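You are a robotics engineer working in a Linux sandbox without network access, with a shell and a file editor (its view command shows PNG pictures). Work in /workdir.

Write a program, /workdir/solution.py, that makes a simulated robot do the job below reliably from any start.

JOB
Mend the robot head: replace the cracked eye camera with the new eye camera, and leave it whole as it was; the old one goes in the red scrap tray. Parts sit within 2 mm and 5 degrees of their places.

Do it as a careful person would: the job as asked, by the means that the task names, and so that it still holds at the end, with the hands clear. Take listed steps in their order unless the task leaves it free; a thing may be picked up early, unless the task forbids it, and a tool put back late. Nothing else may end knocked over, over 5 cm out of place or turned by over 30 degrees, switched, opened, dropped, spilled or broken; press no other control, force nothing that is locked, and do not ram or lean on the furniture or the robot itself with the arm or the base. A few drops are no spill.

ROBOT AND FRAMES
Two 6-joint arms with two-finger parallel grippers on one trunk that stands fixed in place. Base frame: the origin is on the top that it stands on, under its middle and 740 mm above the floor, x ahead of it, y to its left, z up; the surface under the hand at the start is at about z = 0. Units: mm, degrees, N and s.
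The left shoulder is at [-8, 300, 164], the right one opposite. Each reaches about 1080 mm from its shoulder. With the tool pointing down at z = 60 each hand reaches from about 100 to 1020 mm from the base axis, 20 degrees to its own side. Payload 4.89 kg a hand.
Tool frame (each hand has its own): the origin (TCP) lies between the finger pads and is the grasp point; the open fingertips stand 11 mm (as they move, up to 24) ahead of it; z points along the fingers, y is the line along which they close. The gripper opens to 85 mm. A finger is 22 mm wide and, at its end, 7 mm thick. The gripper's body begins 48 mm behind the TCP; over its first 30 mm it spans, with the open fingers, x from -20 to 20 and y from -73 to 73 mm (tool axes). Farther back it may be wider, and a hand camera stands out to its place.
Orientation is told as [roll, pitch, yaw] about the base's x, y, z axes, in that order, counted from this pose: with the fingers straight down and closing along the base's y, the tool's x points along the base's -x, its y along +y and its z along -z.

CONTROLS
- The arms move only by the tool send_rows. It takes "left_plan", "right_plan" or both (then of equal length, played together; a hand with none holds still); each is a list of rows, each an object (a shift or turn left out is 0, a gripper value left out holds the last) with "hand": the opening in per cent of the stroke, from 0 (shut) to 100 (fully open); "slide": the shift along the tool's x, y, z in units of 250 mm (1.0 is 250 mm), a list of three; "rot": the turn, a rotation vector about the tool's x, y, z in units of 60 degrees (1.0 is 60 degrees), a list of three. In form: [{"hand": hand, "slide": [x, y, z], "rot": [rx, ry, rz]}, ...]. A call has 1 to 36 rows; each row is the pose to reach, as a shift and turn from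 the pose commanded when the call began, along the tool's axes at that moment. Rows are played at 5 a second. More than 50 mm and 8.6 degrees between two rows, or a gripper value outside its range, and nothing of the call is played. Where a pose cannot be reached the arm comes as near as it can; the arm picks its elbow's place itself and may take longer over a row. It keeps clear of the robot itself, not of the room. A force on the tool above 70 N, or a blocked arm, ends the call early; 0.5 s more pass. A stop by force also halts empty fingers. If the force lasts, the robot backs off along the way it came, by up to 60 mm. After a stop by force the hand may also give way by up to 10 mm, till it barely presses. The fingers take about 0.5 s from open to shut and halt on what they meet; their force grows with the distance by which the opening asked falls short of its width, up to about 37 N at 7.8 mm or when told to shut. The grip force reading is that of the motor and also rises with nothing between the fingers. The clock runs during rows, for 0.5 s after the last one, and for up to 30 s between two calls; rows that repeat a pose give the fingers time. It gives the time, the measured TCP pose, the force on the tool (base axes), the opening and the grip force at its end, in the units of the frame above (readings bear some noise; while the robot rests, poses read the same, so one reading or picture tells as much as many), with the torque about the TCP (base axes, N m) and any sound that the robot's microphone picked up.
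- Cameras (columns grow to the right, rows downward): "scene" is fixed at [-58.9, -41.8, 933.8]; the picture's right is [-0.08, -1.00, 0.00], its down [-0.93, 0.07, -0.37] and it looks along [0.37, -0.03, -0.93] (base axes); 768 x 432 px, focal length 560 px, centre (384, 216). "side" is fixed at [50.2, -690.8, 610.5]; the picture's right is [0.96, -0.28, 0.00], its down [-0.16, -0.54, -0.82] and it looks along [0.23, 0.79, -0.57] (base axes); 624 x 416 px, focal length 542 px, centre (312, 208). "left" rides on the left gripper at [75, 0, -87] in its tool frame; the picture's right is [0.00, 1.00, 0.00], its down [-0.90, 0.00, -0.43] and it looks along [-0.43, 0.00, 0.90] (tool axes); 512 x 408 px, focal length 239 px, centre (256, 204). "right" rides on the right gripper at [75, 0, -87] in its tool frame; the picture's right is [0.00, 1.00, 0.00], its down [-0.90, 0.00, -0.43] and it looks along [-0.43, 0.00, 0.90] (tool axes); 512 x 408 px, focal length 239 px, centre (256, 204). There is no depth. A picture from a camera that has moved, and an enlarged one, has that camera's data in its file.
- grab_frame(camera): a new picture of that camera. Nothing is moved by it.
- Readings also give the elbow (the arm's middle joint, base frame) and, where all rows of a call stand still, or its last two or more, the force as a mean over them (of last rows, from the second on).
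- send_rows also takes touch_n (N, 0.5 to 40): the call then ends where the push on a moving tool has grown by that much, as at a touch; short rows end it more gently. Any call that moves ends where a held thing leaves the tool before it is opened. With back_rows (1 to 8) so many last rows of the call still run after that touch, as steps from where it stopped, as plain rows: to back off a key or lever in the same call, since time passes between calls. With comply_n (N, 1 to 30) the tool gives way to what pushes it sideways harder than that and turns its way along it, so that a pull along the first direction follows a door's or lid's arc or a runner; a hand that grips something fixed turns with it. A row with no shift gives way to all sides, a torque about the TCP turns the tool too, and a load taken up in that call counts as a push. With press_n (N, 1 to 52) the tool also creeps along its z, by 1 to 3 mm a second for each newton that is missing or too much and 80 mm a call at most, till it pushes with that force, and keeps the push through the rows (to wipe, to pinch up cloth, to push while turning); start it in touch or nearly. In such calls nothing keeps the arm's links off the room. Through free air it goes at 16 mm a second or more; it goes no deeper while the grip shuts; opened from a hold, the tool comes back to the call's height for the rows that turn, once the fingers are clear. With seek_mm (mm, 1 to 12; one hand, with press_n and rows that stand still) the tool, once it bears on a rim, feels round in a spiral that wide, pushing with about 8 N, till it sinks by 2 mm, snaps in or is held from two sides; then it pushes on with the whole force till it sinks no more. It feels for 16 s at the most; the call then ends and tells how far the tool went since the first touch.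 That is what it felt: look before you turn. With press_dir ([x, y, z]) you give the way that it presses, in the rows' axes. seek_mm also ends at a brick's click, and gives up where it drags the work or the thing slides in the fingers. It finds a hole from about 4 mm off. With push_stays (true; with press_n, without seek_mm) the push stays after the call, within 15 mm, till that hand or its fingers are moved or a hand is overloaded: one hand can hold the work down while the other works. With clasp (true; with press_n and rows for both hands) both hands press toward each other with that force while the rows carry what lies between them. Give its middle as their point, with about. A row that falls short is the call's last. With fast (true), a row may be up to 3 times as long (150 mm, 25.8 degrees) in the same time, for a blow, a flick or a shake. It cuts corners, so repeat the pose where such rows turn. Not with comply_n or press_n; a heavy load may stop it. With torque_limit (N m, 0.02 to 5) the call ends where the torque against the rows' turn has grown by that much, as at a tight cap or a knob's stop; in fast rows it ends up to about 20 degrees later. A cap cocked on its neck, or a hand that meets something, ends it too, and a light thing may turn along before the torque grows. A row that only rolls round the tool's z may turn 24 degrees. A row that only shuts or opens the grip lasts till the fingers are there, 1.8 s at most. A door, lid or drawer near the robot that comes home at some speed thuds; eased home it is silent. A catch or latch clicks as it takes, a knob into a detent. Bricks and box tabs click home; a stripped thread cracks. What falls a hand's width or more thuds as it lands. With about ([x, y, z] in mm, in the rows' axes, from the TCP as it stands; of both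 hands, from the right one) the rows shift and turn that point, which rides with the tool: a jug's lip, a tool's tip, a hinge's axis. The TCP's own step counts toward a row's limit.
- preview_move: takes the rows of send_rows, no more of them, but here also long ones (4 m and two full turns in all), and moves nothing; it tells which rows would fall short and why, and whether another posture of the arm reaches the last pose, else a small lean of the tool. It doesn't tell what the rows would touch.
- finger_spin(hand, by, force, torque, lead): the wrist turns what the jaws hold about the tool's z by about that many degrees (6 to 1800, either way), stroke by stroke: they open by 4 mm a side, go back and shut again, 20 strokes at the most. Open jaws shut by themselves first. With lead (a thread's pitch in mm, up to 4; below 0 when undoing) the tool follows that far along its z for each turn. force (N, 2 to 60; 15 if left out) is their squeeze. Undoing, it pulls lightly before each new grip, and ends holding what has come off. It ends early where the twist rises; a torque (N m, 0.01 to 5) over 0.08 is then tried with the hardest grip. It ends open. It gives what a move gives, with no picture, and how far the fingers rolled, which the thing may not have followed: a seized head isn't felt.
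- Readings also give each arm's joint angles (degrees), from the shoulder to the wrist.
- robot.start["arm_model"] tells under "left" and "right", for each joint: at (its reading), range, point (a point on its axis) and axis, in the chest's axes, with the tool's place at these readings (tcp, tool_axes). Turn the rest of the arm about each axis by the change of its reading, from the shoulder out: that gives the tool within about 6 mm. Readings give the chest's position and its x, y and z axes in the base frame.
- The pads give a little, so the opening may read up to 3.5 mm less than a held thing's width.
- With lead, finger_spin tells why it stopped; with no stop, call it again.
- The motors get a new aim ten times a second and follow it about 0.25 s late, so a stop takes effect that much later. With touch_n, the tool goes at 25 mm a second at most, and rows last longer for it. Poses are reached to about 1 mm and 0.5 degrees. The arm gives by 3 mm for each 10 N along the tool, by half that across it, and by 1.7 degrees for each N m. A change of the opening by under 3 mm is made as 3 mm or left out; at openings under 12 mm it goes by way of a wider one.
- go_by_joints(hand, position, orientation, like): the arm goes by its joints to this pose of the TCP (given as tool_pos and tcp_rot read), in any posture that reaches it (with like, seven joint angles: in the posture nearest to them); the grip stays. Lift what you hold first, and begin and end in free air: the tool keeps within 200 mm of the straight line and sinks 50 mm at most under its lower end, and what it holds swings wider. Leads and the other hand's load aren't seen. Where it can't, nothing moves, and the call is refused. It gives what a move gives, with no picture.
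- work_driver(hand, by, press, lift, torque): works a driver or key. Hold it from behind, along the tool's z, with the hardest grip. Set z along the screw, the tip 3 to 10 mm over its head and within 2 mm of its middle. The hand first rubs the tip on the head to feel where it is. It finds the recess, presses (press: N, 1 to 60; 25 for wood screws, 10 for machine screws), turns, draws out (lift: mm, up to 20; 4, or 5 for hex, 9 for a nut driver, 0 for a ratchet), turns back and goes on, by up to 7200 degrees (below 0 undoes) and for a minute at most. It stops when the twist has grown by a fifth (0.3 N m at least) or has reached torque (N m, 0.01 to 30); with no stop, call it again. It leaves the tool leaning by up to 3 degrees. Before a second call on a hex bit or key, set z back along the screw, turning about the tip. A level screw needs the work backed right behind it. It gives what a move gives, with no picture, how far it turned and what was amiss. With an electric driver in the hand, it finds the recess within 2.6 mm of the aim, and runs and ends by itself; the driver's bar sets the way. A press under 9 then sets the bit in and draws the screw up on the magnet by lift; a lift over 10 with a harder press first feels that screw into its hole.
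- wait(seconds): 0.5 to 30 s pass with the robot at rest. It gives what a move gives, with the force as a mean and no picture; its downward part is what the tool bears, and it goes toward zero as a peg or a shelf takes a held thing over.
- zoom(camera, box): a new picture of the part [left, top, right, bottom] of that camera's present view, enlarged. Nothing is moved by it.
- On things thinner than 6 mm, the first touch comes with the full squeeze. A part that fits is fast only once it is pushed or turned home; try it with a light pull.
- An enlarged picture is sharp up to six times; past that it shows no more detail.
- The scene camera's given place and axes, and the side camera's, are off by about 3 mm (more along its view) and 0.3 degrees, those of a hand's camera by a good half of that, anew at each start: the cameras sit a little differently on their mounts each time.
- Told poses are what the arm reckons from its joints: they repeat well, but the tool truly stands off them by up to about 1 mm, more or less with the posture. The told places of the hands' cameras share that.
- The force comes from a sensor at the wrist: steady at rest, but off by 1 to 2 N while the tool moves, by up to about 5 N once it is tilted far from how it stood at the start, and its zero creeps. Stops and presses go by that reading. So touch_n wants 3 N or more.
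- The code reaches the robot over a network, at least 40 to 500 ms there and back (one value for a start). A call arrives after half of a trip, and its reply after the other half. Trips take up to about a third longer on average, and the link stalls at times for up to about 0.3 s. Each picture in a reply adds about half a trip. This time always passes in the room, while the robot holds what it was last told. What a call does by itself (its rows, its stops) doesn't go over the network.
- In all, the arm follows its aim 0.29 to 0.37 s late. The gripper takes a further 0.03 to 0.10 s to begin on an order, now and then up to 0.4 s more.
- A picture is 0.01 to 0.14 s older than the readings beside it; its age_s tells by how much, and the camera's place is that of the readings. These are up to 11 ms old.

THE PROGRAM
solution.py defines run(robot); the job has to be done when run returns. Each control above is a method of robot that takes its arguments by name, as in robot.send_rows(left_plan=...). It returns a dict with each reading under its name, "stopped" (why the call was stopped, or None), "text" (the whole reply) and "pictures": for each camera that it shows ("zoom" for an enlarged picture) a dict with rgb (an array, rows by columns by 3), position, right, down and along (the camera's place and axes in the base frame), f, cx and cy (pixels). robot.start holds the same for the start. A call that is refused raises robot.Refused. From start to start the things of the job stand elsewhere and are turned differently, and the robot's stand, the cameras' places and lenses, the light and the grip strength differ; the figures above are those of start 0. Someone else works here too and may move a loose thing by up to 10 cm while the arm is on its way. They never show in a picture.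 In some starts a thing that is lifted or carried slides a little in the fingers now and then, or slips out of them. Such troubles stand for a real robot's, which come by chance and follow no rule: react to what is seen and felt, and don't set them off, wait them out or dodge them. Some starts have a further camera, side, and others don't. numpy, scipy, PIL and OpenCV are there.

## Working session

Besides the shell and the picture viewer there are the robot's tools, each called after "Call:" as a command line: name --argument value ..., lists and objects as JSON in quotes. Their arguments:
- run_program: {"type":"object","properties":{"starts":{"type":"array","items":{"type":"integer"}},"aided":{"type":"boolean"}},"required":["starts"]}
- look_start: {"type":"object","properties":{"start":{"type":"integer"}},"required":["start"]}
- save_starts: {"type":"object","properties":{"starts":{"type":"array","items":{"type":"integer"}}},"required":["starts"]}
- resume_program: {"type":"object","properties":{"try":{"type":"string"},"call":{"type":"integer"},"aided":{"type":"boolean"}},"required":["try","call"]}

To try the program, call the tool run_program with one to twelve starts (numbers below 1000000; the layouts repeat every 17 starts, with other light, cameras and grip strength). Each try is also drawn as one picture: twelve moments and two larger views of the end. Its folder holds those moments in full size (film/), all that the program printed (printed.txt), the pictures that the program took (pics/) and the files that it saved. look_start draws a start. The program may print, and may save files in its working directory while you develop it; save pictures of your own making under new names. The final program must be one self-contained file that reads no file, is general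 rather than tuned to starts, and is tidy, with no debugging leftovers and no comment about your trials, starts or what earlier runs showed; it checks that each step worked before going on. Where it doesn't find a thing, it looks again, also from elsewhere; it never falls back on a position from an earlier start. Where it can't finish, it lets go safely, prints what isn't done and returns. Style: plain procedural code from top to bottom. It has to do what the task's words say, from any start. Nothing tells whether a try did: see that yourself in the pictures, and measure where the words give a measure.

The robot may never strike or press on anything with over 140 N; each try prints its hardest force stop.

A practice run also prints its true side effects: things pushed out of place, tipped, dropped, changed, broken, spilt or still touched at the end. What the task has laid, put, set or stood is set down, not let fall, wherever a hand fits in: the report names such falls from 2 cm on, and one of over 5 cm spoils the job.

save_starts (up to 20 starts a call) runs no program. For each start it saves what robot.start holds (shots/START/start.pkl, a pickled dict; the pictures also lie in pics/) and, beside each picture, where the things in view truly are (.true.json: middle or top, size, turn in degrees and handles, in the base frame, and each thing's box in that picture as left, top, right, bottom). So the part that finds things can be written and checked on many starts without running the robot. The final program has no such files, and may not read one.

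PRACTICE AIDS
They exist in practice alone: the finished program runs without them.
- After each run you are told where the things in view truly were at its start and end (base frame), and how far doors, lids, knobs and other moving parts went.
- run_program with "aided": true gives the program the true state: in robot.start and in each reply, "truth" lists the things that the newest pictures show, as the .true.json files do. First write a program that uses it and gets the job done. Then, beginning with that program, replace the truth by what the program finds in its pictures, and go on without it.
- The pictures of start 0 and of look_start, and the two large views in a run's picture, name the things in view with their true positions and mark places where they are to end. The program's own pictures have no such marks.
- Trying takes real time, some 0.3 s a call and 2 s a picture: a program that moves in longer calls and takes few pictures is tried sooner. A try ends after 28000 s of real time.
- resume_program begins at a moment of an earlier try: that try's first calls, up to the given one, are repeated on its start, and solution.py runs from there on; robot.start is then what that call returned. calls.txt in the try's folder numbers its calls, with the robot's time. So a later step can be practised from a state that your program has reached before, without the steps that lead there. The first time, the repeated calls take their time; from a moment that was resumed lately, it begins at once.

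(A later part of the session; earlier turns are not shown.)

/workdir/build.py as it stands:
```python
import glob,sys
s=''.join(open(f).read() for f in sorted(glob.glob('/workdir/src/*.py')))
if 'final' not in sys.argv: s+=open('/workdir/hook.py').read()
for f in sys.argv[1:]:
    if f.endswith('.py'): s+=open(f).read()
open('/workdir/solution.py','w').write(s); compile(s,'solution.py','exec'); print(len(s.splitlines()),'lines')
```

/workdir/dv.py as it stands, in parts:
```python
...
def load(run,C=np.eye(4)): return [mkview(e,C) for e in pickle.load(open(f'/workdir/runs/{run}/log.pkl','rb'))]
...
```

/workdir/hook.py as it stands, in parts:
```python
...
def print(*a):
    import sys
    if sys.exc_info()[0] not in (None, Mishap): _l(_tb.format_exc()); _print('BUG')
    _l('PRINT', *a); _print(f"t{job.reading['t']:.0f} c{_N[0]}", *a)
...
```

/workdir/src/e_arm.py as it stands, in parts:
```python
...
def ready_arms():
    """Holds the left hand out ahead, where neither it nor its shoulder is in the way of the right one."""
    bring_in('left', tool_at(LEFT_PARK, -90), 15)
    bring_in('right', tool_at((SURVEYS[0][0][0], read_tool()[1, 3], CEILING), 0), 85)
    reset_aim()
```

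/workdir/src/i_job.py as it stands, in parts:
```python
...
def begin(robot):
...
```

Call:
run_program --starts '[182,148,14,216]' --aided true

```text
start 182: the program ran to its end; ended at 13 s after 7 calls; force stops 0; side effects: none; picture: runs/037_start182/film.png
truly, at the start (base frame, mm): robot head middle [216.0, 10.0, 56.0], turned -159.0 degrees; skull cap middle [225.0, -11.0, 101.0], turned -159.0 degrees; eye camera middle [232.0, 28.0, 89.0], turned -159.0 degrees; eye camera middle [142.0, -232.0, 23.0], turned 170.0 degrees; pointed ear middle [264.0, -20.0, 127.0], turned -159.0 degrees; pointed ear middle [202.0, -44.0, 127.0], turned -159.0 degrees; cracked eye camera middle [193.0, 13.0, 89.0], turned -159.0 degrees; head scrap top [176.0, 208.0, 4.0], turned -70.0 degrees; head leaflet middle [481.0, 108.0, 133.0], turned -86.0 degrees; spare eye board middle [184.0, -213.0, 14.0], turned -82.0 degrees; green blade fuse middle [428.0, -156.0, 628.0], turned -90.0 degrees; fuse and relay board middle [490.0, -240.0, 614.0], turned -90.0 degrees; leg controller chassis middle [490.0, 0.0, 645.0], turned 0.0 degrees
truly, at the end (base frame, mm): robot head middle [216.0, 10.0, 56.0], turned -159.0 degrees; skull cap middle [225.0, -11.0, 101.0], turned -159.0 degrees; eye camera middle [142.0, -232.0, 23.0], turned 170.0 degrees; pointed ear middle [264.0, -20.0, 127.0], turned -159.0 degrees; pointed ear middle [202.0, -44.0, 127.0], turned -159.0 degrees; cracked eye camera middle [193.0, 13.0, 89.0], turned -159.0 degrees; head scrap top [176.0, 208.0, 4.0], turned -70.0 degrees; head leaflet middle [481.0, 108.0, 133.0], turned -86.0 degrees; spare eye board middle [184.0, -213.0, 14.0], turned -82.0 degrees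; red scrap tray middle [176.0, 208.0, 14.0], turned -70.0 degrees; green blade fuse middle [428.0, -156.0, 628.0], turned -90.0 degrees; fuse and relay board middle [490.0, -240.0, 614.0], turned -90.0 degrees; leg controller chassis middle [490.0, 0.0, 645.0], turned 0.0 degrees
l [579.9, 352.7, 268.3] [0.0, -34.9, 0.0] [-1.7, 0.1, 1.0] 
l [580.1, 352.7, 292.2] [0.0, -34.8, 0.0] [-1.2, -0.2, 0.4] 
l [440.3, 300.1, 292.9] [0.0, -35.0, 0.0] [-0.6, -0.5, 0.7] 
l [440.3, 300.2, 262.5] [0.0, -35.0, 0.0] [-1.5, -0.1, 2.1] 
l [440.4, 299.8, 262.8] [0.2, 0.0, -90.2] [-0.2, 0.3, 0.2] 
r [368.9, -122.1, 262.1] [0.0, -0.1, 0.0] [0.5, 0.2, 0.2] 
r [265.1, -122.4, 261.8] [0.0, -0.1, 0.0] [0.7, 0.0, 0.0]

start 148: the program ran to its end; ended at 14 s after 7 calls; force stops 0; side effects: none; picture: runs/037_start148/film.png
truly, at the start (base frame, mm): robot head middle [216.0, 10.0, 56.0], turned -159.0 degrees; skull cap middle [225.0, -11.0, 101.0], turned -159.0 degrees; eye camera middle [232.0, 28.0, 89.0], turned -159.0 degrees; eye camera middle [142.0, -232.0, 23.0], turned 170.0 degrees; pointed ear middle [264.0, -20.0, 127.0], turned -159.0 degrees; pointed ear middle [202.0, -44.0, 127.0], turned -159.0 degrees; cracked eye camera middle [193.0, 13.0, 89.0], turned -159.0 degrees; head scrap top [176.0, 208.0, 4.0], turned -70.0 degrees; head leaflet middle [481.0, 108.0, 133.0], turned -86.0 degrees; spare eye board middle [184.0, -213.0, 14.0], turned -82.0 degrees; fuse and relay board middle [490.0, -240.0, 614.0], turned -90.0 degrees; yellow blade fuse middle [428.0, -268.0, 628.0], turned -90.0 degrees; red blade fuse middle [428.0, -212.0, 628.0], turned -90.0 degrees; green blade fuse middle [428.0, -156.0, 628.0], turned -90.0 degrees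; red processor module middle [515.0, -168.0, 624.0], turned -90.0 degrees
truly, at the end (base frame, mm): robot head middle [216.0, 10.0, 56.0], turned -159.0 degrees; skull cap middle [225.0, -11.0, 101.0], turned -159.0 degrees; eye camera middle [232.0, 28.0, 89.0], turned -159.0 degrees; eye camera middle [142.0, -232.0, 23.0], turned 170.0 degrees; pointed ear middle [264.0, -20.0, 127.0], turned -159.0 degrees; pointed ear middle [202.0, -44.0, 127.0], turned -159.0 degrees; cracked eye camera middle [193.0, 13.0, 89.0], turned -159.0 degrees; head scrap top [176.0, 208.0, 4.0], turned -70.0 degrees; head leaflet middle [481.0, 108.0, 133.0], turned -86.0 degrees; spare eye board middle [184.0, -213.0, 14.0], turned -82.0 degrees; red scrap tray middle [176.0, 208.0, 14.0], turned -70.0 degrees; yellow blade fuse middle [428.0, -268.0, 628.0], turned -90.0 degrees; red blade fuse middle [428.0, -212.0, 628.0], turned -90.0 degrees; fuse and relay board middle [490.0, -240.0, 614.0], turned -90.0 degrees; green blade fuse middle [428.0, -156.0, 628.0], turned -90.0 degrees
l [569.5, 364.3, 268.6] [-0.3, -35.2, 0.1] [0.5, 0.8, -1.1] 
l [569.6, 364.3, 291.3] [-0.3, -35.1, 0.0] [0.0, 1.0, -1.3] 
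l [440.1, 300.3, 292.5] [-0.2, -35.2, 0.1] [0.9, 1.3, -1.0] 
l [439.4, 300.4, 261.9] [-0.3, -35.1, 0.0] [0.4, 0.9, -0.2] 
l [440.4, 300.3, 261.9] [0.0, -0.1, -90.1] [0.1, 0.0, 0.2] 
r [383.9, -282.1, 261.8] [0.0, 0.0, 0.0] [0.1, -0.1, 0.0] 
r [264.7, -282.0, 261.8] [0.0, -0.1, 0.0] [0.0, 0.1, 0.1]

start 14: the program ran to its end; ended at 16 s after 7 calls; force stops 0; side effects: none; picture: runs/037_start14/film.png
truly, at the start (base frame, mm): robot head middle [290.0, -69.0, 56.0], turned -70.0 degrees; skull cap middle [311.0, -61.0, 101.0], turned -70.0 degrees; eye camera middle [272.0, -53.0, 89.0], turned -70.0 degrees; eye camera middle [198.0, -358.0, 23.0], turned -20.0 degrees; pointed ear middle [321.0, -22.0, 127.0], turned -70.0 degrees; pointed ear middle [343.0, -84.0, 127.0], turned -70.0 degrees; cracked eye camera middle [287.0, -92.0, 89.0], turned -70.0 degrees; head scrap top [196.0, 125.0, 4.0], turned -75.0 degrees; green blade fuse middle [478.0, -256.0, 628.0], turned -90.0 degrees; red blade fuse middle [478.0, -312.0, 628.0], turned -90.0 degrees; yellow blade fuse middle [478.0, -368.0, 628.0], turned -90.0 degrees; fuse and relay board middle [540.0, -340.0, 614.0], turned -90.0 degrees; leg controller chassis middle [540.0, -100.0, 645.0], turned 0.0 degrees; motor card board middle [540.0, 140.0, 614.0], turned -90.0 degrees; red processor module middle [565.0, -268.0, 624.0], turned -90.0 degrees; head leaflet middle [537.0, -74.0, 133.0], turned -82.0 degrees
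truly, at the end (base frame, mm): robot head middle [290.0, -69.0, 56.0], turned -70.0 degrees; skull cap middle [311.0, -61.0, 101.0], turned -70.0 degrees; eye camera middle [272.0, -53.0, 89.0], turned -70.0 degrees; eye camera middle [198.0, -358.0, 23.0], turned -20.0 degrees; pointed ear middle [321.0, -22.0, 127.0], turned -70.0 degrees; pointed ear middle [343.0, -84.0, 127.0], turned -70.0 degrees; cracked eye camera middle [287.0, -92.0, 89.0], turned -70.0 degrees; head scrap top [196.0, 125.0, 4.0], turned -75.0 degrees; spare eye board middle [217.0, -330.0, 14.0], turned -72.0 degrees; head leaflet middle [537.0, -74.0, 133.0], turned -82.0 degrees; motor card board middle [540.0, 140.0, 614.0], turned -90.0 degrees; red scrap tray middle [196.0, 125.0, 14.0], turned -75.0 degrees; green blade fuse middle [478.0, -256.0, 628.0], turned -90.0 degrees; red blade fuse middle [478.0, -312.0, 628.0], turned -90.0 degrees
l [642.4, 225.2, 268.5] [-0.3, -34.9, 0.1] [1.0, -0.4, 0.7] 
l [642.4, 225.0, 291.6] [-0.3, -34.9, 0.1] [1.4, -0.2, 0.2] 
l [439.6, 299.5, 291.9] [-0.3, -35.0, 0.1] [1.5, -0.4, 0.8] 
l [440.1, 299.7, 262.1] [-0.3, -34.9, 0.1] [1.2, -0.1, 1.3] 
l [439.9, 299.9, 262.4] [-0.1, -0.1, -90.0] [-0.4, -0.1, 0.2] 
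r [321.9, -217.1, 261.7] [0.0, 0.0, 0.0] [0.1, -0.1, 0.3] 
r [264.8, -217.4, 261.8] [0.0, 0.0, 0.0] [0.5, 0.2, -0.3]

start 216: the program ran to its end; ended at 13 s after 7 calls; force stops 0; side effects: none; picture: runs/037_start216/film.png
truly, at the start (base frame, mm): robot head middle [216.0, 10.0, 56.0], turned -159.0 degrees; skull cap middle [225.0, -11.0, 101.0], turned -159.0 degrees; eye camera middle [232.0, 28.0, 89.0], turned -159.0 degrees; eye camera middle [142.0, -232.0, 23.0], turned 170.0 degrees; pointed ear middle [264.0, -20.0, 127.0], turned -159.0 degrees; pointed ear middle [202.0, -44.0, 127.0], turned -159.0 degrees; cracked eye camera middle [193.0, 13.0, 89.0], turned -159.0 degrees; head scrap top [176.0, 208.0, 4.0], turned -70.0 degrees; head leaflet middle [481.0, 108.0, 133.0], turned -86.0 degrees; spare eye board middle [184.0, -213.0, 14.0], turned -82.0 degrees; motor card board middle [490.0, 240.0, 614.0], turned -90.0 degrees; red scrap tray middle [176.0, 208.0, 14.0], turned -70.0 degrees
truly, at the end (base frame, mm): robot head middle [216.0, 10.0, 56.0], turned -159.0 degrees; skull cap middle [225.0, -11.0, 101.0], turned -159.0 degrees; eye camera middle [232.0, 28.0, 89.0], turned -159.0 degrees; eye camera middle [142.0, -232.0, 23.0], turned 170.0 degrees; pointed ear middle [264.0, -20.0, 127.0], turned -159.0 degrees; pointed ear middle [202.0, -44.0, 127.0], turned -159.0 degrees; cracked eye camera middle [193.0, 13.0, 89.0], turned -159.0 degrees; head scrap top [176.0, 208.0, 4.0], turned -70.0 degrees; head leaflet middle [481.0, 108.0, 133.0], turned -86.0 degrees; spare eye board middle [184.0, -213.0, 14.0], turned -82.0 degrees; motor card board middle [490.0, 240.0, 614.0], turned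 -90.0 degrees; red scrap tray middle [176.0, 208.0, 14.0], turned -70.0 degrees
l [466.3, 312.4, 268.1] [0.2, -34.8, 0.1] [-0.6, -1.7, -0.5] 
l [466.4, 312.2, 291.7] [0.2, -34.8, 0.1] [-0.5, -1.7, -0.7] 
l [439.8, 300.0, 292.5] [0.2, -34.8, 0.1] [-0.4, -1.4, 0.1] 
l [439.9, 300.0, 262.0] [0.2, -34.8, 0.1] [-0.3, -1.9, 0.8] 
l [439.7, 299.8, 262.3] [0.1, 0.0, -90.0] [0.6, -0.2, 0.9] 
r [383.4, -281.7, 261.9] [0.0, 0.1, 0.0] [-0.8, 0.1, -0.5] 
r [265.0, -282.0, 261.5] [0.0, 0.0, 0.0] [-0.3, 0.5, -0.1]
```

Call:
save_starts --starts '[5000,5001,5002,5003,5004,5005,5006,5007,5008,5009,5010,5011,5012,5013,5014,5015,5016,5017,5018,5019]'

```text
shots/5000: start.pkl, pics/000_scene.true.json, pics/000_right.true.json, pics/000_left.true.json, pics/000_side.true.json
shots/5001: start.pkl, pics/000_scene.true.json, pics/000_right.true.json, pics/000_left.true.json, pics/000_side.true.json
shots/5002: start.pkl, pics/000_scene.true.json, pics/000_right.true.json, pics/000_left.true.json, pics/000_side.true.json
shots/5003: start.pkl, pics/000_scene.true.json, pics/000_right.true.json, pics/000_left.true.json, pics/000_side.true.json
shots/5004: start.pkl, pics/000_scene.true.json, pics/000_right.true.json, pics/000_left.true.json, pics/000_side.true.json
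shots/5005: start.pkl, pics/000_scene.true.json, pics/000_right.true.json, pics/000_left.true.json, pics/000_side.true.json
shots/5006: start.pkl, pics/000_scene.true.json, pics/000_right.true.json, pics/000_left.true.json, pics/000_side.true.json
shots/5007: start.pkl, pics/000_scene.true.json, pics/000_right.true.json, pics/000_left.true.json, pics/000_side.true.json
shots/5008: start.pkl, pics/000_scene.true.json, pics/000_right.true.json, pics/000_left.true.json, pics/000_side.true.json
shots/5009: start.pkl, pics/000_scene.true.json, pics/000_right.true.json, pics/000_left.true.json, pics/000_side.true.json
shots/5010: start.pkl, pics/000_scene.true.json, pics/000_right.true.json, pics/000_left.true.json, pics/000_side.true.json
shots/5011: start.pkl, pics/000_scene.true.json, pics/000_right.true.json, pics/000_left.true.json, pics/000_side.true.json
shots/5012: start.pkl, pics/000_scene.true.json, pics/000_right.true.json, pics/000_left.true.json, pics/000_side.true.json
shots/5013: start.pkl, pics/000_scene.true.json, pics/000_right.true.json, pics/000_left.true.json, pics/000_side.true.json
shots/5014: start.pkl, pics/000_scene.true.json, pics/000_right.true.json, pics/000_left.true.json, pics/000_side.true.json
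shots/5015: start.pkl, pics/000_scene.true.json, pics/000_right.true.json, pics/000_left.true.json, pics/000_side.true.json
shots/5016: start.pkl, pics/000_scene.true.json, pics/000_right.true.json, pics/000_left.true.json, pics/000_side.true.json
shots/5017: start.pkl, pics/000_scene.true.json, pics/000_right.true.json, pics/000_left.true.json, pics/000_side.true.json
shots/5018: start.pkl, pics/000_scene.true.json, pics/000_right.true.json, pics/000_left.true.json, pics/000_side.true.json
shots/5019: start.pkl, pics/000_scene.true.json, pics/000_right.true.json, pics/000_left.true.json, pics/000_side.true.json
```

Call:
save_starts --starts '[5020,5021,5022,5023,5024,5025,5026,5027,5028,5029,5030,5031,5032,5033,5034,5035,5036,5037,5038,5039]'

```text
shots/5020: start.pkl, pics/000_scene.true.json, pics/000_right.true.json, pics/000_left.true.json, pics/000_side.true.json
shots/5021: start.pkl, pics/000_scene.true.json, pics/000_right.true.json, pics/000_left.true.json, pics/000_side.true.json
shots/5022: start.pkl, pics/000_scene.true.json, pics/000_right.true.json, pics/000_left.true.json, pics/000_side.true.json
shots/5023: start.pkl, pics/000_scene.true.json, pics/000_right.true.json, pics/000_left.true.json, pics/000_side.true.json
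shots/5024: start.pkl, pics/000_scene.true.json, pics/000_right.true.json, pics/000_left.true.json, pics/000_side.true.json
shots/5025: start.pkl, pics/000_scene.true.json, pics/000_right.true.json, pics/000_left.true.json, pics/000_side.true.json
shots/5026: start.pkl, pics/000_scene.true.json, pics/000_right.true.json, pics/000_left.true.json, pics/000_side.true.json
shots/5027: start.pkl, pics/000_scene.true.json, pics/000_right.true.json, pics/000_left.true.json, pics/000_side.true.json
shots/5028: start.pkl, pics/000_scene.true.json, pics/000_right.true.json, pics/000_left.true.json, pics/000_side.true.json
shots/5029: start.pkl, pics/000_scene.true.json, pics/000_right.true.json, pics/000_left.true.json, pics/000_side.true.json
shots/5030: start.pkl, pics/000_scene.true.json, pics/000_right.true.json, pics/000_left.true.json, pics/000_side.true.json
shots/5031: start.pkl, pics/000_scene.true.json, pics/000_right.true.json, pics/000_left.true.json, pics/000_side.true.json
shots/5032: start.pkl, pics/000_scene.true.json, pics/000_right.true.json, pics/000_left.true.json, pics/000_side.true.json
shots/5033: start.pkl, pics/000_scene.true.json, pics/000_right.true.json, pics/000_left.true.json, pics/000_side.true.json
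shots/5034: start.pkl, pics/000_scene.true.json, pics/000_right.true.json, pics/000_left.true.json, pics/000_side.true.json
shots/5035: start.pkl, pics/000_scene.true.json, pics/000_right.true.json, pics/000_left.true.json, pics/000_side.true.json
shots/5036: start.pkl, pics/000_scene.true.json, pics/000_right.true.json, pics/000_left.true.json, pics/000_side.true.json
shots/5037: start.pkl, pics/000_scene.true.json, pics/000_right.true.json, pics/000_left.true.json, pics/000_side.true.json
shots/5038: start.pkl, pics/000_scene.true.json, pics/000_right.true.json, pics/000_left.true.json, pics/000_side.true.json
shots/5039: start.pkl, pics/000_scene.true.json, pics/000_right.true.json, pics/000_left.true.json, pics/000_side.true.json
```

Call:
save_starts --starts '[5040,5041,5042,5043,5044,5045,5046,5047,5048,5049,5050,5051,5052,5053,5054,5055,5056,5057,5058,5059]'

```text
shots/5040: start.pkl, pics/000_scene.true.json, pics/000_right.true.json, pics/000_left.true.json, pics/000_side.true.json
shots/5041: start.pkl, pics/000_scene.true.json, pics/000_right.true.json, pics/000_left.true.json, pics/000_side.true.json
shots/5042: start.pkl, pics/000_scene.true.json, pics/000_right.true.json, pics/000_left.true.json, pics/000_side.true.json
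shots/5043: start.pkl, pics/000_scene.true.json, pics/000_right.true.json, pics/000_left.true.json, pics/000_side.true.json
shots/5044: start.pkl, pics/000_scene.true.json, pics/000_right.true.json, pics/000_left.true.json, pics/000_side.true.json
shots/5045: start.pkl, pics/000_scene.true.json, pics/000_right.true.json, pics/000_left.true.json, pics/000_side.true.json
shots/5046: start.pkl, pics/000_scene.true.json, pics/000_right.true.json, pics/000_left.true.json, pics/000_side.true.json
shots/5047: start.pkl, pics/000_scene.true.json, pics/000_right.true.json, pics/000_left.true.json, pics/000_side.true.json
shots/5048: start.pkl, pics/000_scene.true.json, pics/000_right.true.json, pics/000_left.true.json, pics/000_side.true.json
shots/5049: start.pkl, pics/000_scene.true.json, pics/000_right.true.json, pics/000_left.true.json, pics/000_side.true.json
shots/5050: start.pkl, pics/000_scene.true.json, pics/000_right.true.json, pics/000_left.true.json, pics/000_side.true.json
shots/5051: start.pkl, pics/000_scene.true.json, pics/000_right.true.json, pics/000_left.true.json, pics/000_side.true.json
shots/5052: start.pkl, pics/000_scene.true.json, pics/000_right.true.json, pics/000_left.true.json, pics/000_side.true.json
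shots/5053: start.pkl, pics/000_scene.true.json, pics/000_right.true.json, pics/000_left.true.json, pics/000_side.true.json
shots/5054: start.pkl, pics/000_scene.true.json, pics/000_right.true.json, pics/000_left.true.json, pics/000_side.true.json
shots/5055: start.pkl, pics/000_scene.true.json, pics/000_right.true.json, pics/000_left.true.json, pics/000_side.true.json
shots/5056: start.pkl, pics/000_scene.true.json, pics/000_right.true.json, pics/000_left.true.json, pics/000_side.true.json
shots/5057: start.pkl, pics/000_scene.true.json, pics/000_right.true.json, pics/000_left.true.json, pics/000_side.true.json
shots/5058: start.pkl, pics/000_scene.true.json, pics/000_right.true.json, pics/000_left.true.json, pics/000_side.true.json
shots/5059: start.pkl, pics/000_scene.true.json, pics/000_right.true.json, pics/000_left.true.json, pics/000_side.true.json
```

Call:
save_starts --starts '[5060,5061,5062,5063,5064,5065,5066,5067,5068,5069,5070,5071,5072,5073,5074,5075,5076,5077,5078,5079]'

```text
shots/5060: start.pkl, pics/000_scene.true.json, pics/000_right.true.json, pics/000_left.true.json, pics/000_side.true.json
shots/5061: start.pkl, pics/000_scene.true.json, pics/000_right.true.json, pics/000_left.true.json, pics/000_side.true.json
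shots/5062: start.pkl, pics/000_scene.true.json, pics/000_right.true.json, pics/000_left.true.json, pics/000_side.true.json
shots/5063: start.pkl, pics/000_scene.true.json, pics/000_right.true.json, pics/000_left.true.json, pics/000_side.true.json
shots/5064: start.pkl, pics/000_scene.true.json, pics/000_right.true.json, pics/000_left.true.json, pics/000_side.true.json
shots/5065: start.pkl, pics/000_scene.true.json, pics/000_right.true.json, pics/000_left.true.json, pics/000_side.true.json
shots/5066: start.pkl, pics/000_scene.true.json, pics/000_right.true.json, pics/000_left.true.json, pics/000_side.true.json
shots/5067: start.pkl, pics/000_scene.true.json, pics/000_right.true.json, pics/000_left.true.json, pics/000_side.true.json
shots/5068: start.pkl, pics/000_scene.true.json, pics/000_right.true.json, pics/000_left.true.json, pics/000_side.true.json
shots/5069: start.pkl, pics/000_scene.true.json, pics/000_right.true.json, pics/000_left.true.json, pics/000_side.true.json
shots/5070: start.pkl, pics/000_scene.true.json, pics/000_right.true.json, pics/000_left.true.json, pics/000_side.true.json
shots/5071: start.pkl, pics/000_scene.true.json, pics/000_right.true.json, pics/000_left.true.json, pics/000_side.true.json
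shots/5072: start.pkl, pics/000_scene.true.json, pics/000_right.true.json, pics/000_left.true.json, pics/000_side.true.json
shots/5073: start.pkl, pics/000_scene.true.json, pics/000_right.true.json, pics/000_left.true.json, pics/000_side.true.json
shots/5074: start.pkl, pics/000_scene.true.json, pics/000_right.true.json, pics/000_left.true.json, pics/000_side.true.json
shots/5075: start.pkl, pics/000_scene.true.json, pics/000_right.true.json, pics/000_left.true.json, pics/000_side.true.json
shots/5076: start.pkl, pics/000_scene.true.json, pics/000_right.true.json, pics/000_left.true.json, pics/000_side.true.json
shots/5077: start.pkl, pics/000_scene.true.json, pics/000_right.true.json, pics/000_left.true.json, pics/000_side.true.json
shots/5078: start.pkl, pics/000_scene.true.json, pics/000_right.true.json, pics/000_left.true.json, pics/000_side.true.json
shots/5079: start.pkl, pics/000_scene.true.json, pics/000_right.true.json, pics/000_left.true.json, pics/000_side.true.json
```

```bash
cd /workdir && cat > t40.py <<'EOF'
import pickle,glob,json,numpy as np
R=[]
for f in glob.glob('shots/*/start.pkl'):
    s=pickle.load(open(f,'rb')); n=int(f.split('/')[1])
    rgb=s['pictures']['right']['rgb'].astype(float); px=rgb[:230].reshape(-1,3)
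    wood=np.median(px[px[:,0]-px[:,2]>=np.median(px[:,0]-px[:,2])-15],0)
    import cv2
    g=rgb.mean(2); noise=np.median(np.abs(g-cv2.medianBlur(g.astype(np.float32),3)))
    sharp=np.percentile(np.abs(cv2.Sobel(g,-1,1,0)),99.7)/wood.mean()
    R.append((n,*s['left_tool_pos'],*s['right_tool_pos'],*wood,wood[0]/wood[2],wood[1]/wood[0],noise,sharp,s['pictures']['right']['f'],np.abs(s['left_tcp_rot']+s['right_tcp_rot']).max()))
R=np.array(R); names='n lx ly lz rx ry rz R G B R/B G/R noise sharp f rot'.split()
print(len(R))
for k in range(1,len(names)):
    o=np.argsort(R[:,k]); print(names[k],'lo',[(int(R[i,0]),round(R[i,k],2)) for i in o[:3]],'med',round(np.median(R[:,k]),2),'hi',[(int(R[i,0]),round(R[i,k],2)) for i in o[-3:]])
print([(int(r[0]),int(r[0])%17,*r[1:4].round()) for r in R if r[1]>455 and r[0]>1000])
EOF
python3 t40.py | sed 's/np.float64(\([^)]*\))/\1/g'
```

```text
118
lx lo [(5016, 298.7), (5067, 304.4), (6, 307.6)] med 383.3 hi [(5051, 605.4), (5017, 630.9), (14, 642.7)]
ly lo [(5, 18.8), (5054, 21.3), (5076, 27.4)] med 132.9 hi [(5039, 374.8), (5078, 400.1), (114, 422.9)]
lz lo [(128, 267.0), (5008, 267.3), (5025, 267.4)] med 268.45 hi [(0, 398.1), (5015, 398.2), (5077, 398.2)]
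rx lo [(5025, 290.5), (5064, 292.1), (5042, 292.4)] med 372.05 hi [(5004, 452.7), (5067, 455.0), (5038, 456.0)]
ry lo [(15, -343.3), (5013, -334.2), (5071, -328.5)] med -188.05 hi [(5055, -60.3), (1, -56.1), (5033, -50.8)]
rz lo [(5022, 267.0), (131, 267.6), (5004, 267.6)] med 301.65 hi [(5029, 397.6), (5057, 397.6), (5012, 398.5)]
R lo [(5001, 46.0), (5052, 113.0), (5002, 116.0)] med 147.0 hi [(5028, 189.0), (157, 197.0), (160, 200.0)]
G lo [(5001, 37.0), (5002, 98.0), (5019, 102.0)] med 129.5 hi [(11, 165.0), (157, 173.0), (160, 176.0)]
B lo [(5001, 26.0), (5002, 74.0), (190, 78.0)] med 101.5 hi [(157, 137.0), (11, 138.0), (160, 140.0)]
R/B lo [(5052, 1.28), (143, 1.3), (5053, 1.33)] med 1.46 hi [(5022, 1.68), (128, 1.75), (5001, 1.77)]
G/R lo [(5001, 0.8), (128, 0.81), (5003, 0.81)] med 0.87 hi [(6, 0.92), (5045, 0.92), (5052, 0.94)]
noise lo [(3, 0.33), (5034, 0.33), (140, 0.33)] med 0.67 hi [(5014, 1.0), (0, 1.0), (5021, 1.33)]
sharp lo [(5007, 2.09), (140, 2.16), (5025, 2.18)] med 3.32 hi [(173, 4.58), (5055, 4.75), (5043, 5.07)]
f lo [(3, 239.0), (5058, 239.0), (5030, 239.0)] med 239.0 hi [(5052, 239.0), (5075, 239.0), (140, 239.0)]
rot lo [(5058, 0.0), (165, 0.0), (5050, 0.0)] med 0.1 hi [(5035, 0.3), (5025, 0.5), (5032, 0.5)]
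[(5002, 4, 457.0, 130.0, 268.0), (5068, 2, 520.0, 212.0, 268.0), (5039, 7, 525.0, 375.0, 268.0), (5010, 12, 552.0, 365.0, 268.0), (5046, 14, 561.0, 236.0, 268.0), (5044, 12, 468.0, 310.0, 268.0), (5017, 2, 631.0, 289.0, 269.0), (5019, 4, 512.0, 230.0, 268.0), (5051, 2, 605.0, 263.0, 269.0), (5045, 13, 459.0, 121.0, 268.0), (5027, 12, 476.0, 296.0, 268.0), (5000, 2, 457.0, 129.0, 268.0), (5078, 12, 569.0, 400.0, 268.0)]
```

```bash
cd /workdir && python3 - <<'EOF'
import pickle,cv2,numpy as np
ims=[]
for n,c in ((5001,'right'),(5001,'left'),(5001,'scene'),(5052,'right'),(160,'right'),(128,'right')):
    s=pickle.load(open(f'shots/{n}/start.pkl','rb')); im=s['pictures'][c]['rgb'][...,::-1]
    im=cv2.resize(np.ascontiguousarray(im),(420,330)); cv2.putText(im,f'{n} {c}',(4,16),0,.6,(0,255,255),1); ims.append(im)
cv2.imwrite('m1.png',np.vstack([np.hstack(ims[:3]),np.hstack(ims[3:])]))
EOF
cat src/d_colours.py | sed -n 1,75p
```

```text
# ---------------------------------------------------------------- finding by colours

# How well a colour of the picture (columns) agrees with a colour of a shape (rows).
AGREEMENT = np.array([
    # wood green red orange gold blue dark light dim unseen
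    [1.0, -1.0, -1.0, -1.0, -1.0, -1.0, -1.0, -1.0, -1.0, 0.0],  # wood
    [-1.0, 1.0, -1.0, -1.0, -1.0, 0.0, -0.3, -0.5, -0.3, 0.0],  # green
    [-1.0, -1.0, 1.0, 0.3, -1.0, -1.0, -0.7, -0.2, -0.4, 0.0],  # red
    [-1.0, -1.0, 0.5, 1.5, 0.5, -1.0, -0.7, -0.7, -0.7, 0.0],  # orange
    [-0.8, -1.0, -1.0, 0.5, 2.0, -1.0, 0.1, -0.5, -0.2, 0.0],  # gold
    [-0.7, -0.5, -1.0, -1.0, -1.0, 2.0, -0.3, 0.3, 0.0, 0.0],  # blue
    [-1.0, -1.0, -0.5, -0.5, -0.5, -0.2, 1.0, -0.5, 0.8, 0.0],  # dark
    [-1.0, -1.0, -1.0, -0.5, -1.0, -0.5, -0.7, 1.0, 0.6, 0.0],  # light
    [-1.0, -1.0, -1.0, -0.5, -1.0, -0.5, 0.7, 0.7, 0.7, 0.0],  # dim
], np.float32)
# The same where a known thing lies behind: the column is 10 times that thing's colour plus the picture's.
# A colour that the known thing accounts for never speaks for the shape.
GAIN = np.where(AGREEMENT[None] > 0.5, -1.0 * (AGREEMENT[:, None] < 0), AGREEMENT[:, None]).reshape(9, -1)
DICE = np.random.default_rng(0)


def colour_map(rgb, wood):
    """Each pixel's colour, judged against the colour of the table."""
    tone = np.log((cv2.GaussianBlur(rgb.astype(np.float32), (0, 0), 0.9) + 8) / (wood + 8))
    red, blue, light = tone[..., 0] - tone[..., 1], tone[..., 2] - tone[..., 1], tone.mean(2)
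    grey = (blue > 0.13) | (light < -0.95)
    rules = [(RED, (red > 0.45) & (blue > 0.03)), (ORANGE, (red > 0.28) & (blue < 0.2)),
             (GOLD, (blue < -0.19) & (red > -0.2) | (light > 0.33) & (red < -0.08) & ~grey),
             (BLUE, (red < -0.42) & (blue > 0.3)), (GREEN, red < -0.12 - 0.75 * blue.clip(0)),
             (DARK, grey & (light < -0.55)), (DIM, grey & (light < -0.25)), (LIGHT, grey)]
    return np.select([rule for _, rule in rules], [colour for colour, _ in rules], WOOD).astype(np.uint8)


def painted(view, shown, last=None):
    """The colour map that the things shown alone would give; solids of the colour last are not covered by others."""
    colours = np.full(view['colours'].shape, WOOD, np.uint8)
    bodies = [(apply(pose, body['corners']), body['colour']) for shape, pose in shown for body in shape['solids']]
    for corners, colour in sorted(bodies, key=lambda body: (body[1] == last, body[0][:, 2].max())):
        depth = apply(inverse(view['camera']), corners)[:, 2] - 10
        ahead, behind = corners[depth > 0], corners[depth <= 0]
        share = depth[depth > 0, None] / (depth[depth > 0, None] - depth[depth <= 0])
        cuts = (ahead[:, None] + share[..., None] * (behind - ahead[:, None])).reshape(-1, 3)
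        if len(ahead):
            pixels = project(view, np.vstack([ahead, cuts]))[0].clip(-30000, 30000)
            cv2.fillConvexPoly(colours, cv2.convexHull(pixels.astype(np.int32)), colour)
    return colours


def grown(mask, margin):
    return cv2.dilate(mask.astype(np.uint8), np.ones((2 * margin + 1,) * 2, np.uint8)) > 0


def colours_without(view, others, margin=2):
    """The view's colour map with the fingers and the other things left out, and a border round it."""
    cover = grown(painted(view, [(view['fingers'], view['tool']), *others]) != WOOD, margin)
    return np.pad(np.where(cover, UNSEEN, view['colours']), 1, constant_values=UNSEEN)


def colours_at(colours, pixels):
    """Reads a colour map that has a border."""
    columns, rows = np.moveaxis((pixels + 1).clip(0, np.array(colours.shape[::-1]) - 1).astype(int), -1, 0)
    return colours[rows, columns]


def agreement(shape, poses, views, maps, numbers, table=AGREEMENT):
    """For many poses at once, how well the given skin points agree with the colour maps."""
    skin, normals = shape['skin'][numbers].astype(np.float32), shape['normals'][numbers].astype(np.float32)
    score = 0
    for view, colours in zip(views, maps):
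        local = (inverse(view['camera']) @ poses).astype(np.float32)
        points = skin @ local[:, :3, :3].transpose(0, 2, 1) + local[:, None, :3, 3]
        toward = -np.einsum('mji,mj->mi', local[:, :3, :3], unit(local[:, :3, 3]))
        pixels = points[..., :2] * (view['f'] / points[..., 2:].clip(1)) + view['centre'].astype(np.float32)
        match = table[shape['colours'][numbers], colours_at(colours, pixels)]
        score += ((toward @ normals.T).clip(0) * match).mean(1)
```

View /workdir/m1.png

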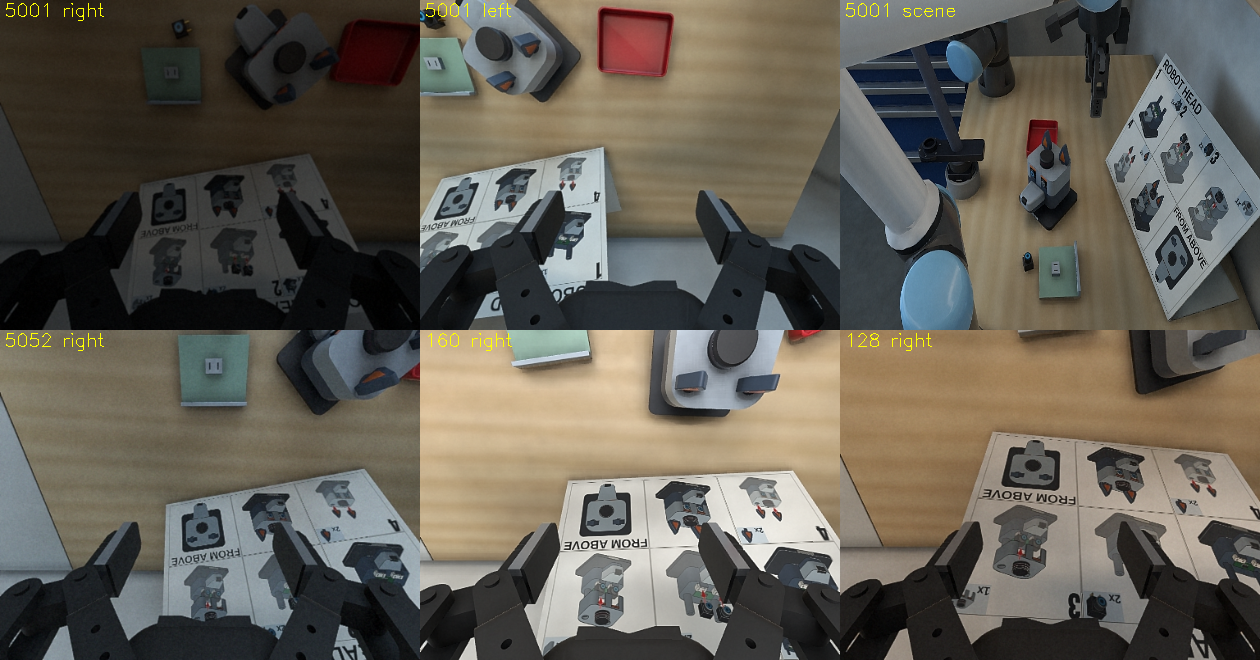

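```bash
cd /workdir && cat > t41.py <<'EOF'
import pickle,glob,cv2,numpy as np
out=[]
for f in glob.glob('shots/*/start.pkl'):
    s=pickle.load(open(f,'rb')); n=int(f.split('/')[1])
    for c,p in s['pictures'].items(): out.append((round(float(np.percentile(p['rgb'].mean(2),80))),n,c))
out.sort(); print(len(out),out[:10],out[-6:])
tot=0
for d in sorted(glob.glob('runs/0[23]*_start*')):
    fs=sorted(glob.glob(d+'/pics/*_right.png')+glob.glob(d+'/pics/*_zoom.png'))
    if len(fs)<10: continue
    v=np.array([np.percentile(cv2.imread(f,cv2.IMREAD_REDUCED_GRAYSCALE_4),90) for f in fs]); tot+=len(v)
    m=np.median(v); bad=[(f.split('/')[-1][:-4],int(x)) for f,x in zip(fs,v) if x<0.55*m or x>1.5*m]
    if bad: print(d,int(m),bad)
print(tot)
EOF
python3 t41.py; cat > short.py <<'EOF'


def run(robot):
    begin(robot)
    print([round(float(p['rgb'].mean())) for p in robot.start['pictures'].values()])
    print([round(float(robot.grab_frame(camera='right')['pictures']['right']['rgb'].mean())) for _ in range(4)])
    ready_arms()
    print([round(float(robot.grab_frame(camera='right')['pictures']['right']['rgb'].mean())) for _ in range(4)])
    print([round(float(robot.zoom(camera='right', box=[0,0,256,204])['pictures']['zoom']['rgb'].mean())) for _ in range(2)])
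EOF
python3 build.py final short.py
```

```text
472 [(43, 5001, 'right'), (94, 123, 'scene'), (106, 5002, 'right'), (111, 190, 'right'), (112, 2, 'left'), (112, 5019, 'right'), (112, 5040, 'scene'), (113, 5066, 'left'), (114, 5036, 'left'), (114, 5051, 'left')] [(189, 157, 'right'), (191, 13, 'left'), (192, 5, 'scene'), (195, 5059, 'side'), (201, 173, 'scene'), (212, 14, 'left')]
runs/020_start18 154 [('289_zoom', 78)]
runs/020_start19 137 [('391_zoom', 59)]
runs/020_start20 162 [('328_zoom', 86)]
runs/022_start21 125 [('378_zoom', 66)]
runs/022_start24 131 [('380_zoom', 66)]
runs/023_start22 127 [('436_zoom', 66)]
runs/023_start30 125 [('363_zoom', 66)]
runs/024_start34 133 [('254_zoom', 67)]
runs/024_start35 129 [('367_zoom', 58)]
runs/024_start36 158 [('316_zoom', 81), ('322_zoom', 72), ('326_zoom', 81)]
runs/024_start37 130 [('267_zoom', 56), ('273_zoom', 70), ('277_zoom', 71)]
runs/024_start39 154 [('269_zoom', 80)]
runs/025_start40 150 [('266_zoom', 72)]
runs/025_start42 152 [('297_zoom', 77), ('302_zoom', 67), ('306_zoom', 79)]
runs/025_start44 136 [('252_zoom', 64)]
runs/025_start45 139 [('244_zoom', 67)]
runs/026_start45 130 [('244_zoom', 69)]
runs/026_start47 139 [('253_zoom', 61)]
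runs/026_start48 164 [('247_zoom', 79)]
runs/026_start49 155 [('225_zoom', 83)]
runs/026_start50 132 [('222_zoom', 55)]
runs/027_start51 125 [('286_zoom', 63)]
runs/027_start52 151 [('279_zoom', 71)]
runs/027_start53 152 [('251_zoom', 77)]
runs/027_start54 125 [('285_zoom', 56), ('290_zoom', 68), ('294_zoom', 66)]
runs/027_start55 137 [('221_zoom', 75), ('227_zoom', 65), ('235_zoom', 72)]
runs/028_start56 153 [('272_zoom', 82), ('414_zoom', 72)]
runs/028_start57 132 [('262_zoom', 63), ('267_zoom', 68), ('271_zoom', 61), ('276_zoom', 59), ('436_zoom', 66)]
runs/028_start58 143 [('240_zoom', 77)]
runs/028_start59 149 [('249_zoom', 74), ('429_zoom', 81)]
runs/028_start60 122 [('403_zoom', 67), ('407_zoom', 60)]
runs/029_start62 124 [('412_zoom', 67)]
runs/029_start64 161 [('390_zoom', 88)]
runs/029_start65 124 [('524_zoom', 63)]
runs/029_start66 172 [('418_zoom', 90)]
runs/029_start67 166 [('384_zoom', 83), ('588_zoom', 79)]
runs/030_start68 148 [('419_zoom', 76), ('432_zoom', 67), ('452_zoom', 61), ('456_zoom', 70), ('539_zoom', 69), ('543_zoom', 76), ('547_zoom', 79), ('625_zoom', 68), ('629_zoom', 78), ('633_zoom', 81), ('711_zoom', 64), ('715_zoom', 74), ('797_zoom', 69), ('801_zoom', 78), ('883_zoom', 61), ('887_zoom', 76)]
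runs/030_start69 156 [('536_zoom', 65)]
runs/030_start70 150 [('341_zoom', 72), ('346_zoom', 74), ('350_zoom', 76), ('355_zoom', 76)]
runs/030_start71 132 [('356_zoom', 69)]
runs/030_start72 130 [('400_zoom', 62), ('544_zoom', 65)]
runs/030_start73 144 [('344_zoom', 79), ('353_zoom', 70), ('358_zoom', 68), ('565_zoom', 76)]
runs/031_start100 144 [('230_zoom', 71)]
runs/031_start101 126 [('699_zoom', 61), ('846_zoom', 66)]
runs/031_start102 150 [('262_zoom', 76), ('412_zoom', 69)]
runs/031_start103 133 [('241_zoom', 63), ('399_zoom', 59)]
runs/031_start104 151 [('270_zoom', 72), ('275_zoom', 63), ('280_zoom', 76)]
runs/031_start105 131 [('326_zoom', 62)]
runs/032_start106 131 [('365_zoom', 58), ('374_zoom', 63)]
runs/032_start107 123 [('352_zoom', 53), ('508_zoom', 63)]
runs/032_start108 157 [('255_zoom', 74), ('416_zoom', 64)]
runs/032_start109 142 [('258_zoom', 74)]
runs/032_start110 119 [('327_zoom', 57), ('481_zoom', 58)]
runs/032_start111 125 [('272_zoom', 61)]
runs/033_start113 127 [('262_zoom', 69), ('270_zoom', 69)]
runs/033_start114 146 [('304_zoom', 66), ('309_zoom', 69), ('313_zoom', 78), ('319_zoom', 68)]
runs/033_start115 155 [('263_zoom', 79), ('411_zoom', 81)]
runs/033_start116 143 [('254_zoom', 73)]
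7671
1853 lines
```

Call:
run_program --starts '[5001]' --aided true

```text
start 5001: the program ran to its end; ended at 14 s after 14 calls; force stops 0; side effects: none; picture: runs/042_start5001/film.png
truly, at the start (base frame, mm): robot head middle [248.0, -67.0, 56.0], turned -45.0 degrees; skull cap middle [265.0, -51.0, 101.0], turned -45.0 degrees; eye camera middle [226.0, -60.0, 89.0], turned -45.0 degrees; eye camera middle [203.0, -220.0, 15.0], turned -163.0 degrees; pointed ear middle [257.0, -12.0, 127.0], turned -45.0 degrees; pointed ear middle [304.0, -58.0, 127.0], turned -45.0 degrees; cracked eye camera middle [256.0, -89.0, 89.0], turned -45.0 degrees; head scrap top [244.0, 135.0, 4.0], turned -94.0 degrees; purple motor card middle [532.0, 103.0, 635.0], turned -90.0 degrees; purple motor card middle [532.0, 159.0, 635.0], turned -90.0 degrees; green blade fuse middle [528.0, -206.0, 628.0], turned -90.0 degrees; purple motor card middle [532.0, 215.0, 635.0], turned -90.0 degrees; red blade fuse middle [528.0, -262.0, 628.0], turned -90.0 degrees; spare eye board middle [283.0, -244.0, 14.0], turned -89.0 degrees; motor card board middle [590.0, 190.0, 614.0], turned -90.0 degrees; head leaflet middle [587.0, -121.0, 133.0], turned -78.0 degrees
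truly, at the end (base frame, mm): robot head middle [248.0, -67.0, 56.0], turned -45.0 degrees; skull cap middle [265.0, -51.0, 101.0], turned -45.0 degrees; eye camera middle [226.0, -60.0, 89.0], turned -45.0 degrees; eye camera middle [203.0, -220.0, 15.0], turned -163.0 degrees; pointed ear middle [257.0, -12.0, 127.0], turned -45.0 degrees; pointed ear middle [304.0, -58.0, 127.0], turned -45.0 degrees; cracked eye camera middle [256.0, -89.0, 89.0], turned -45.0 degrees; head scrap top [244.0, 135.0, 4.0], turned -94.0 degrees; spare eye board middle [283.0, -244.0, 14.0], turned -89.0 degrees; red scrap tray middle [244.0, 135.0, 14.0], turned -94.0 degrees; head leaflet middle [587.0, -121.0, 133.0], turned -78.0 degrees; purple motor card middle [532.0, 271.0, 635.0], turned -90.0 degrees; motor card board middle [590.0, 190.0, 614.0], turned -90.0 degrees; purple motor card middle [532.0, 215.0, 635.0], turned -90.0 degrees; orange clamp bar middle [598.0, 190.0, 623.0], turned -90.0 degrees; purple motor card middle [532.0, 159.0, 635.0], turned -90.0 degrees
[91, 32, 99, 92]
[34, 38, 33, 33]
[34, 31, 42, 35]
[38, 37]
```

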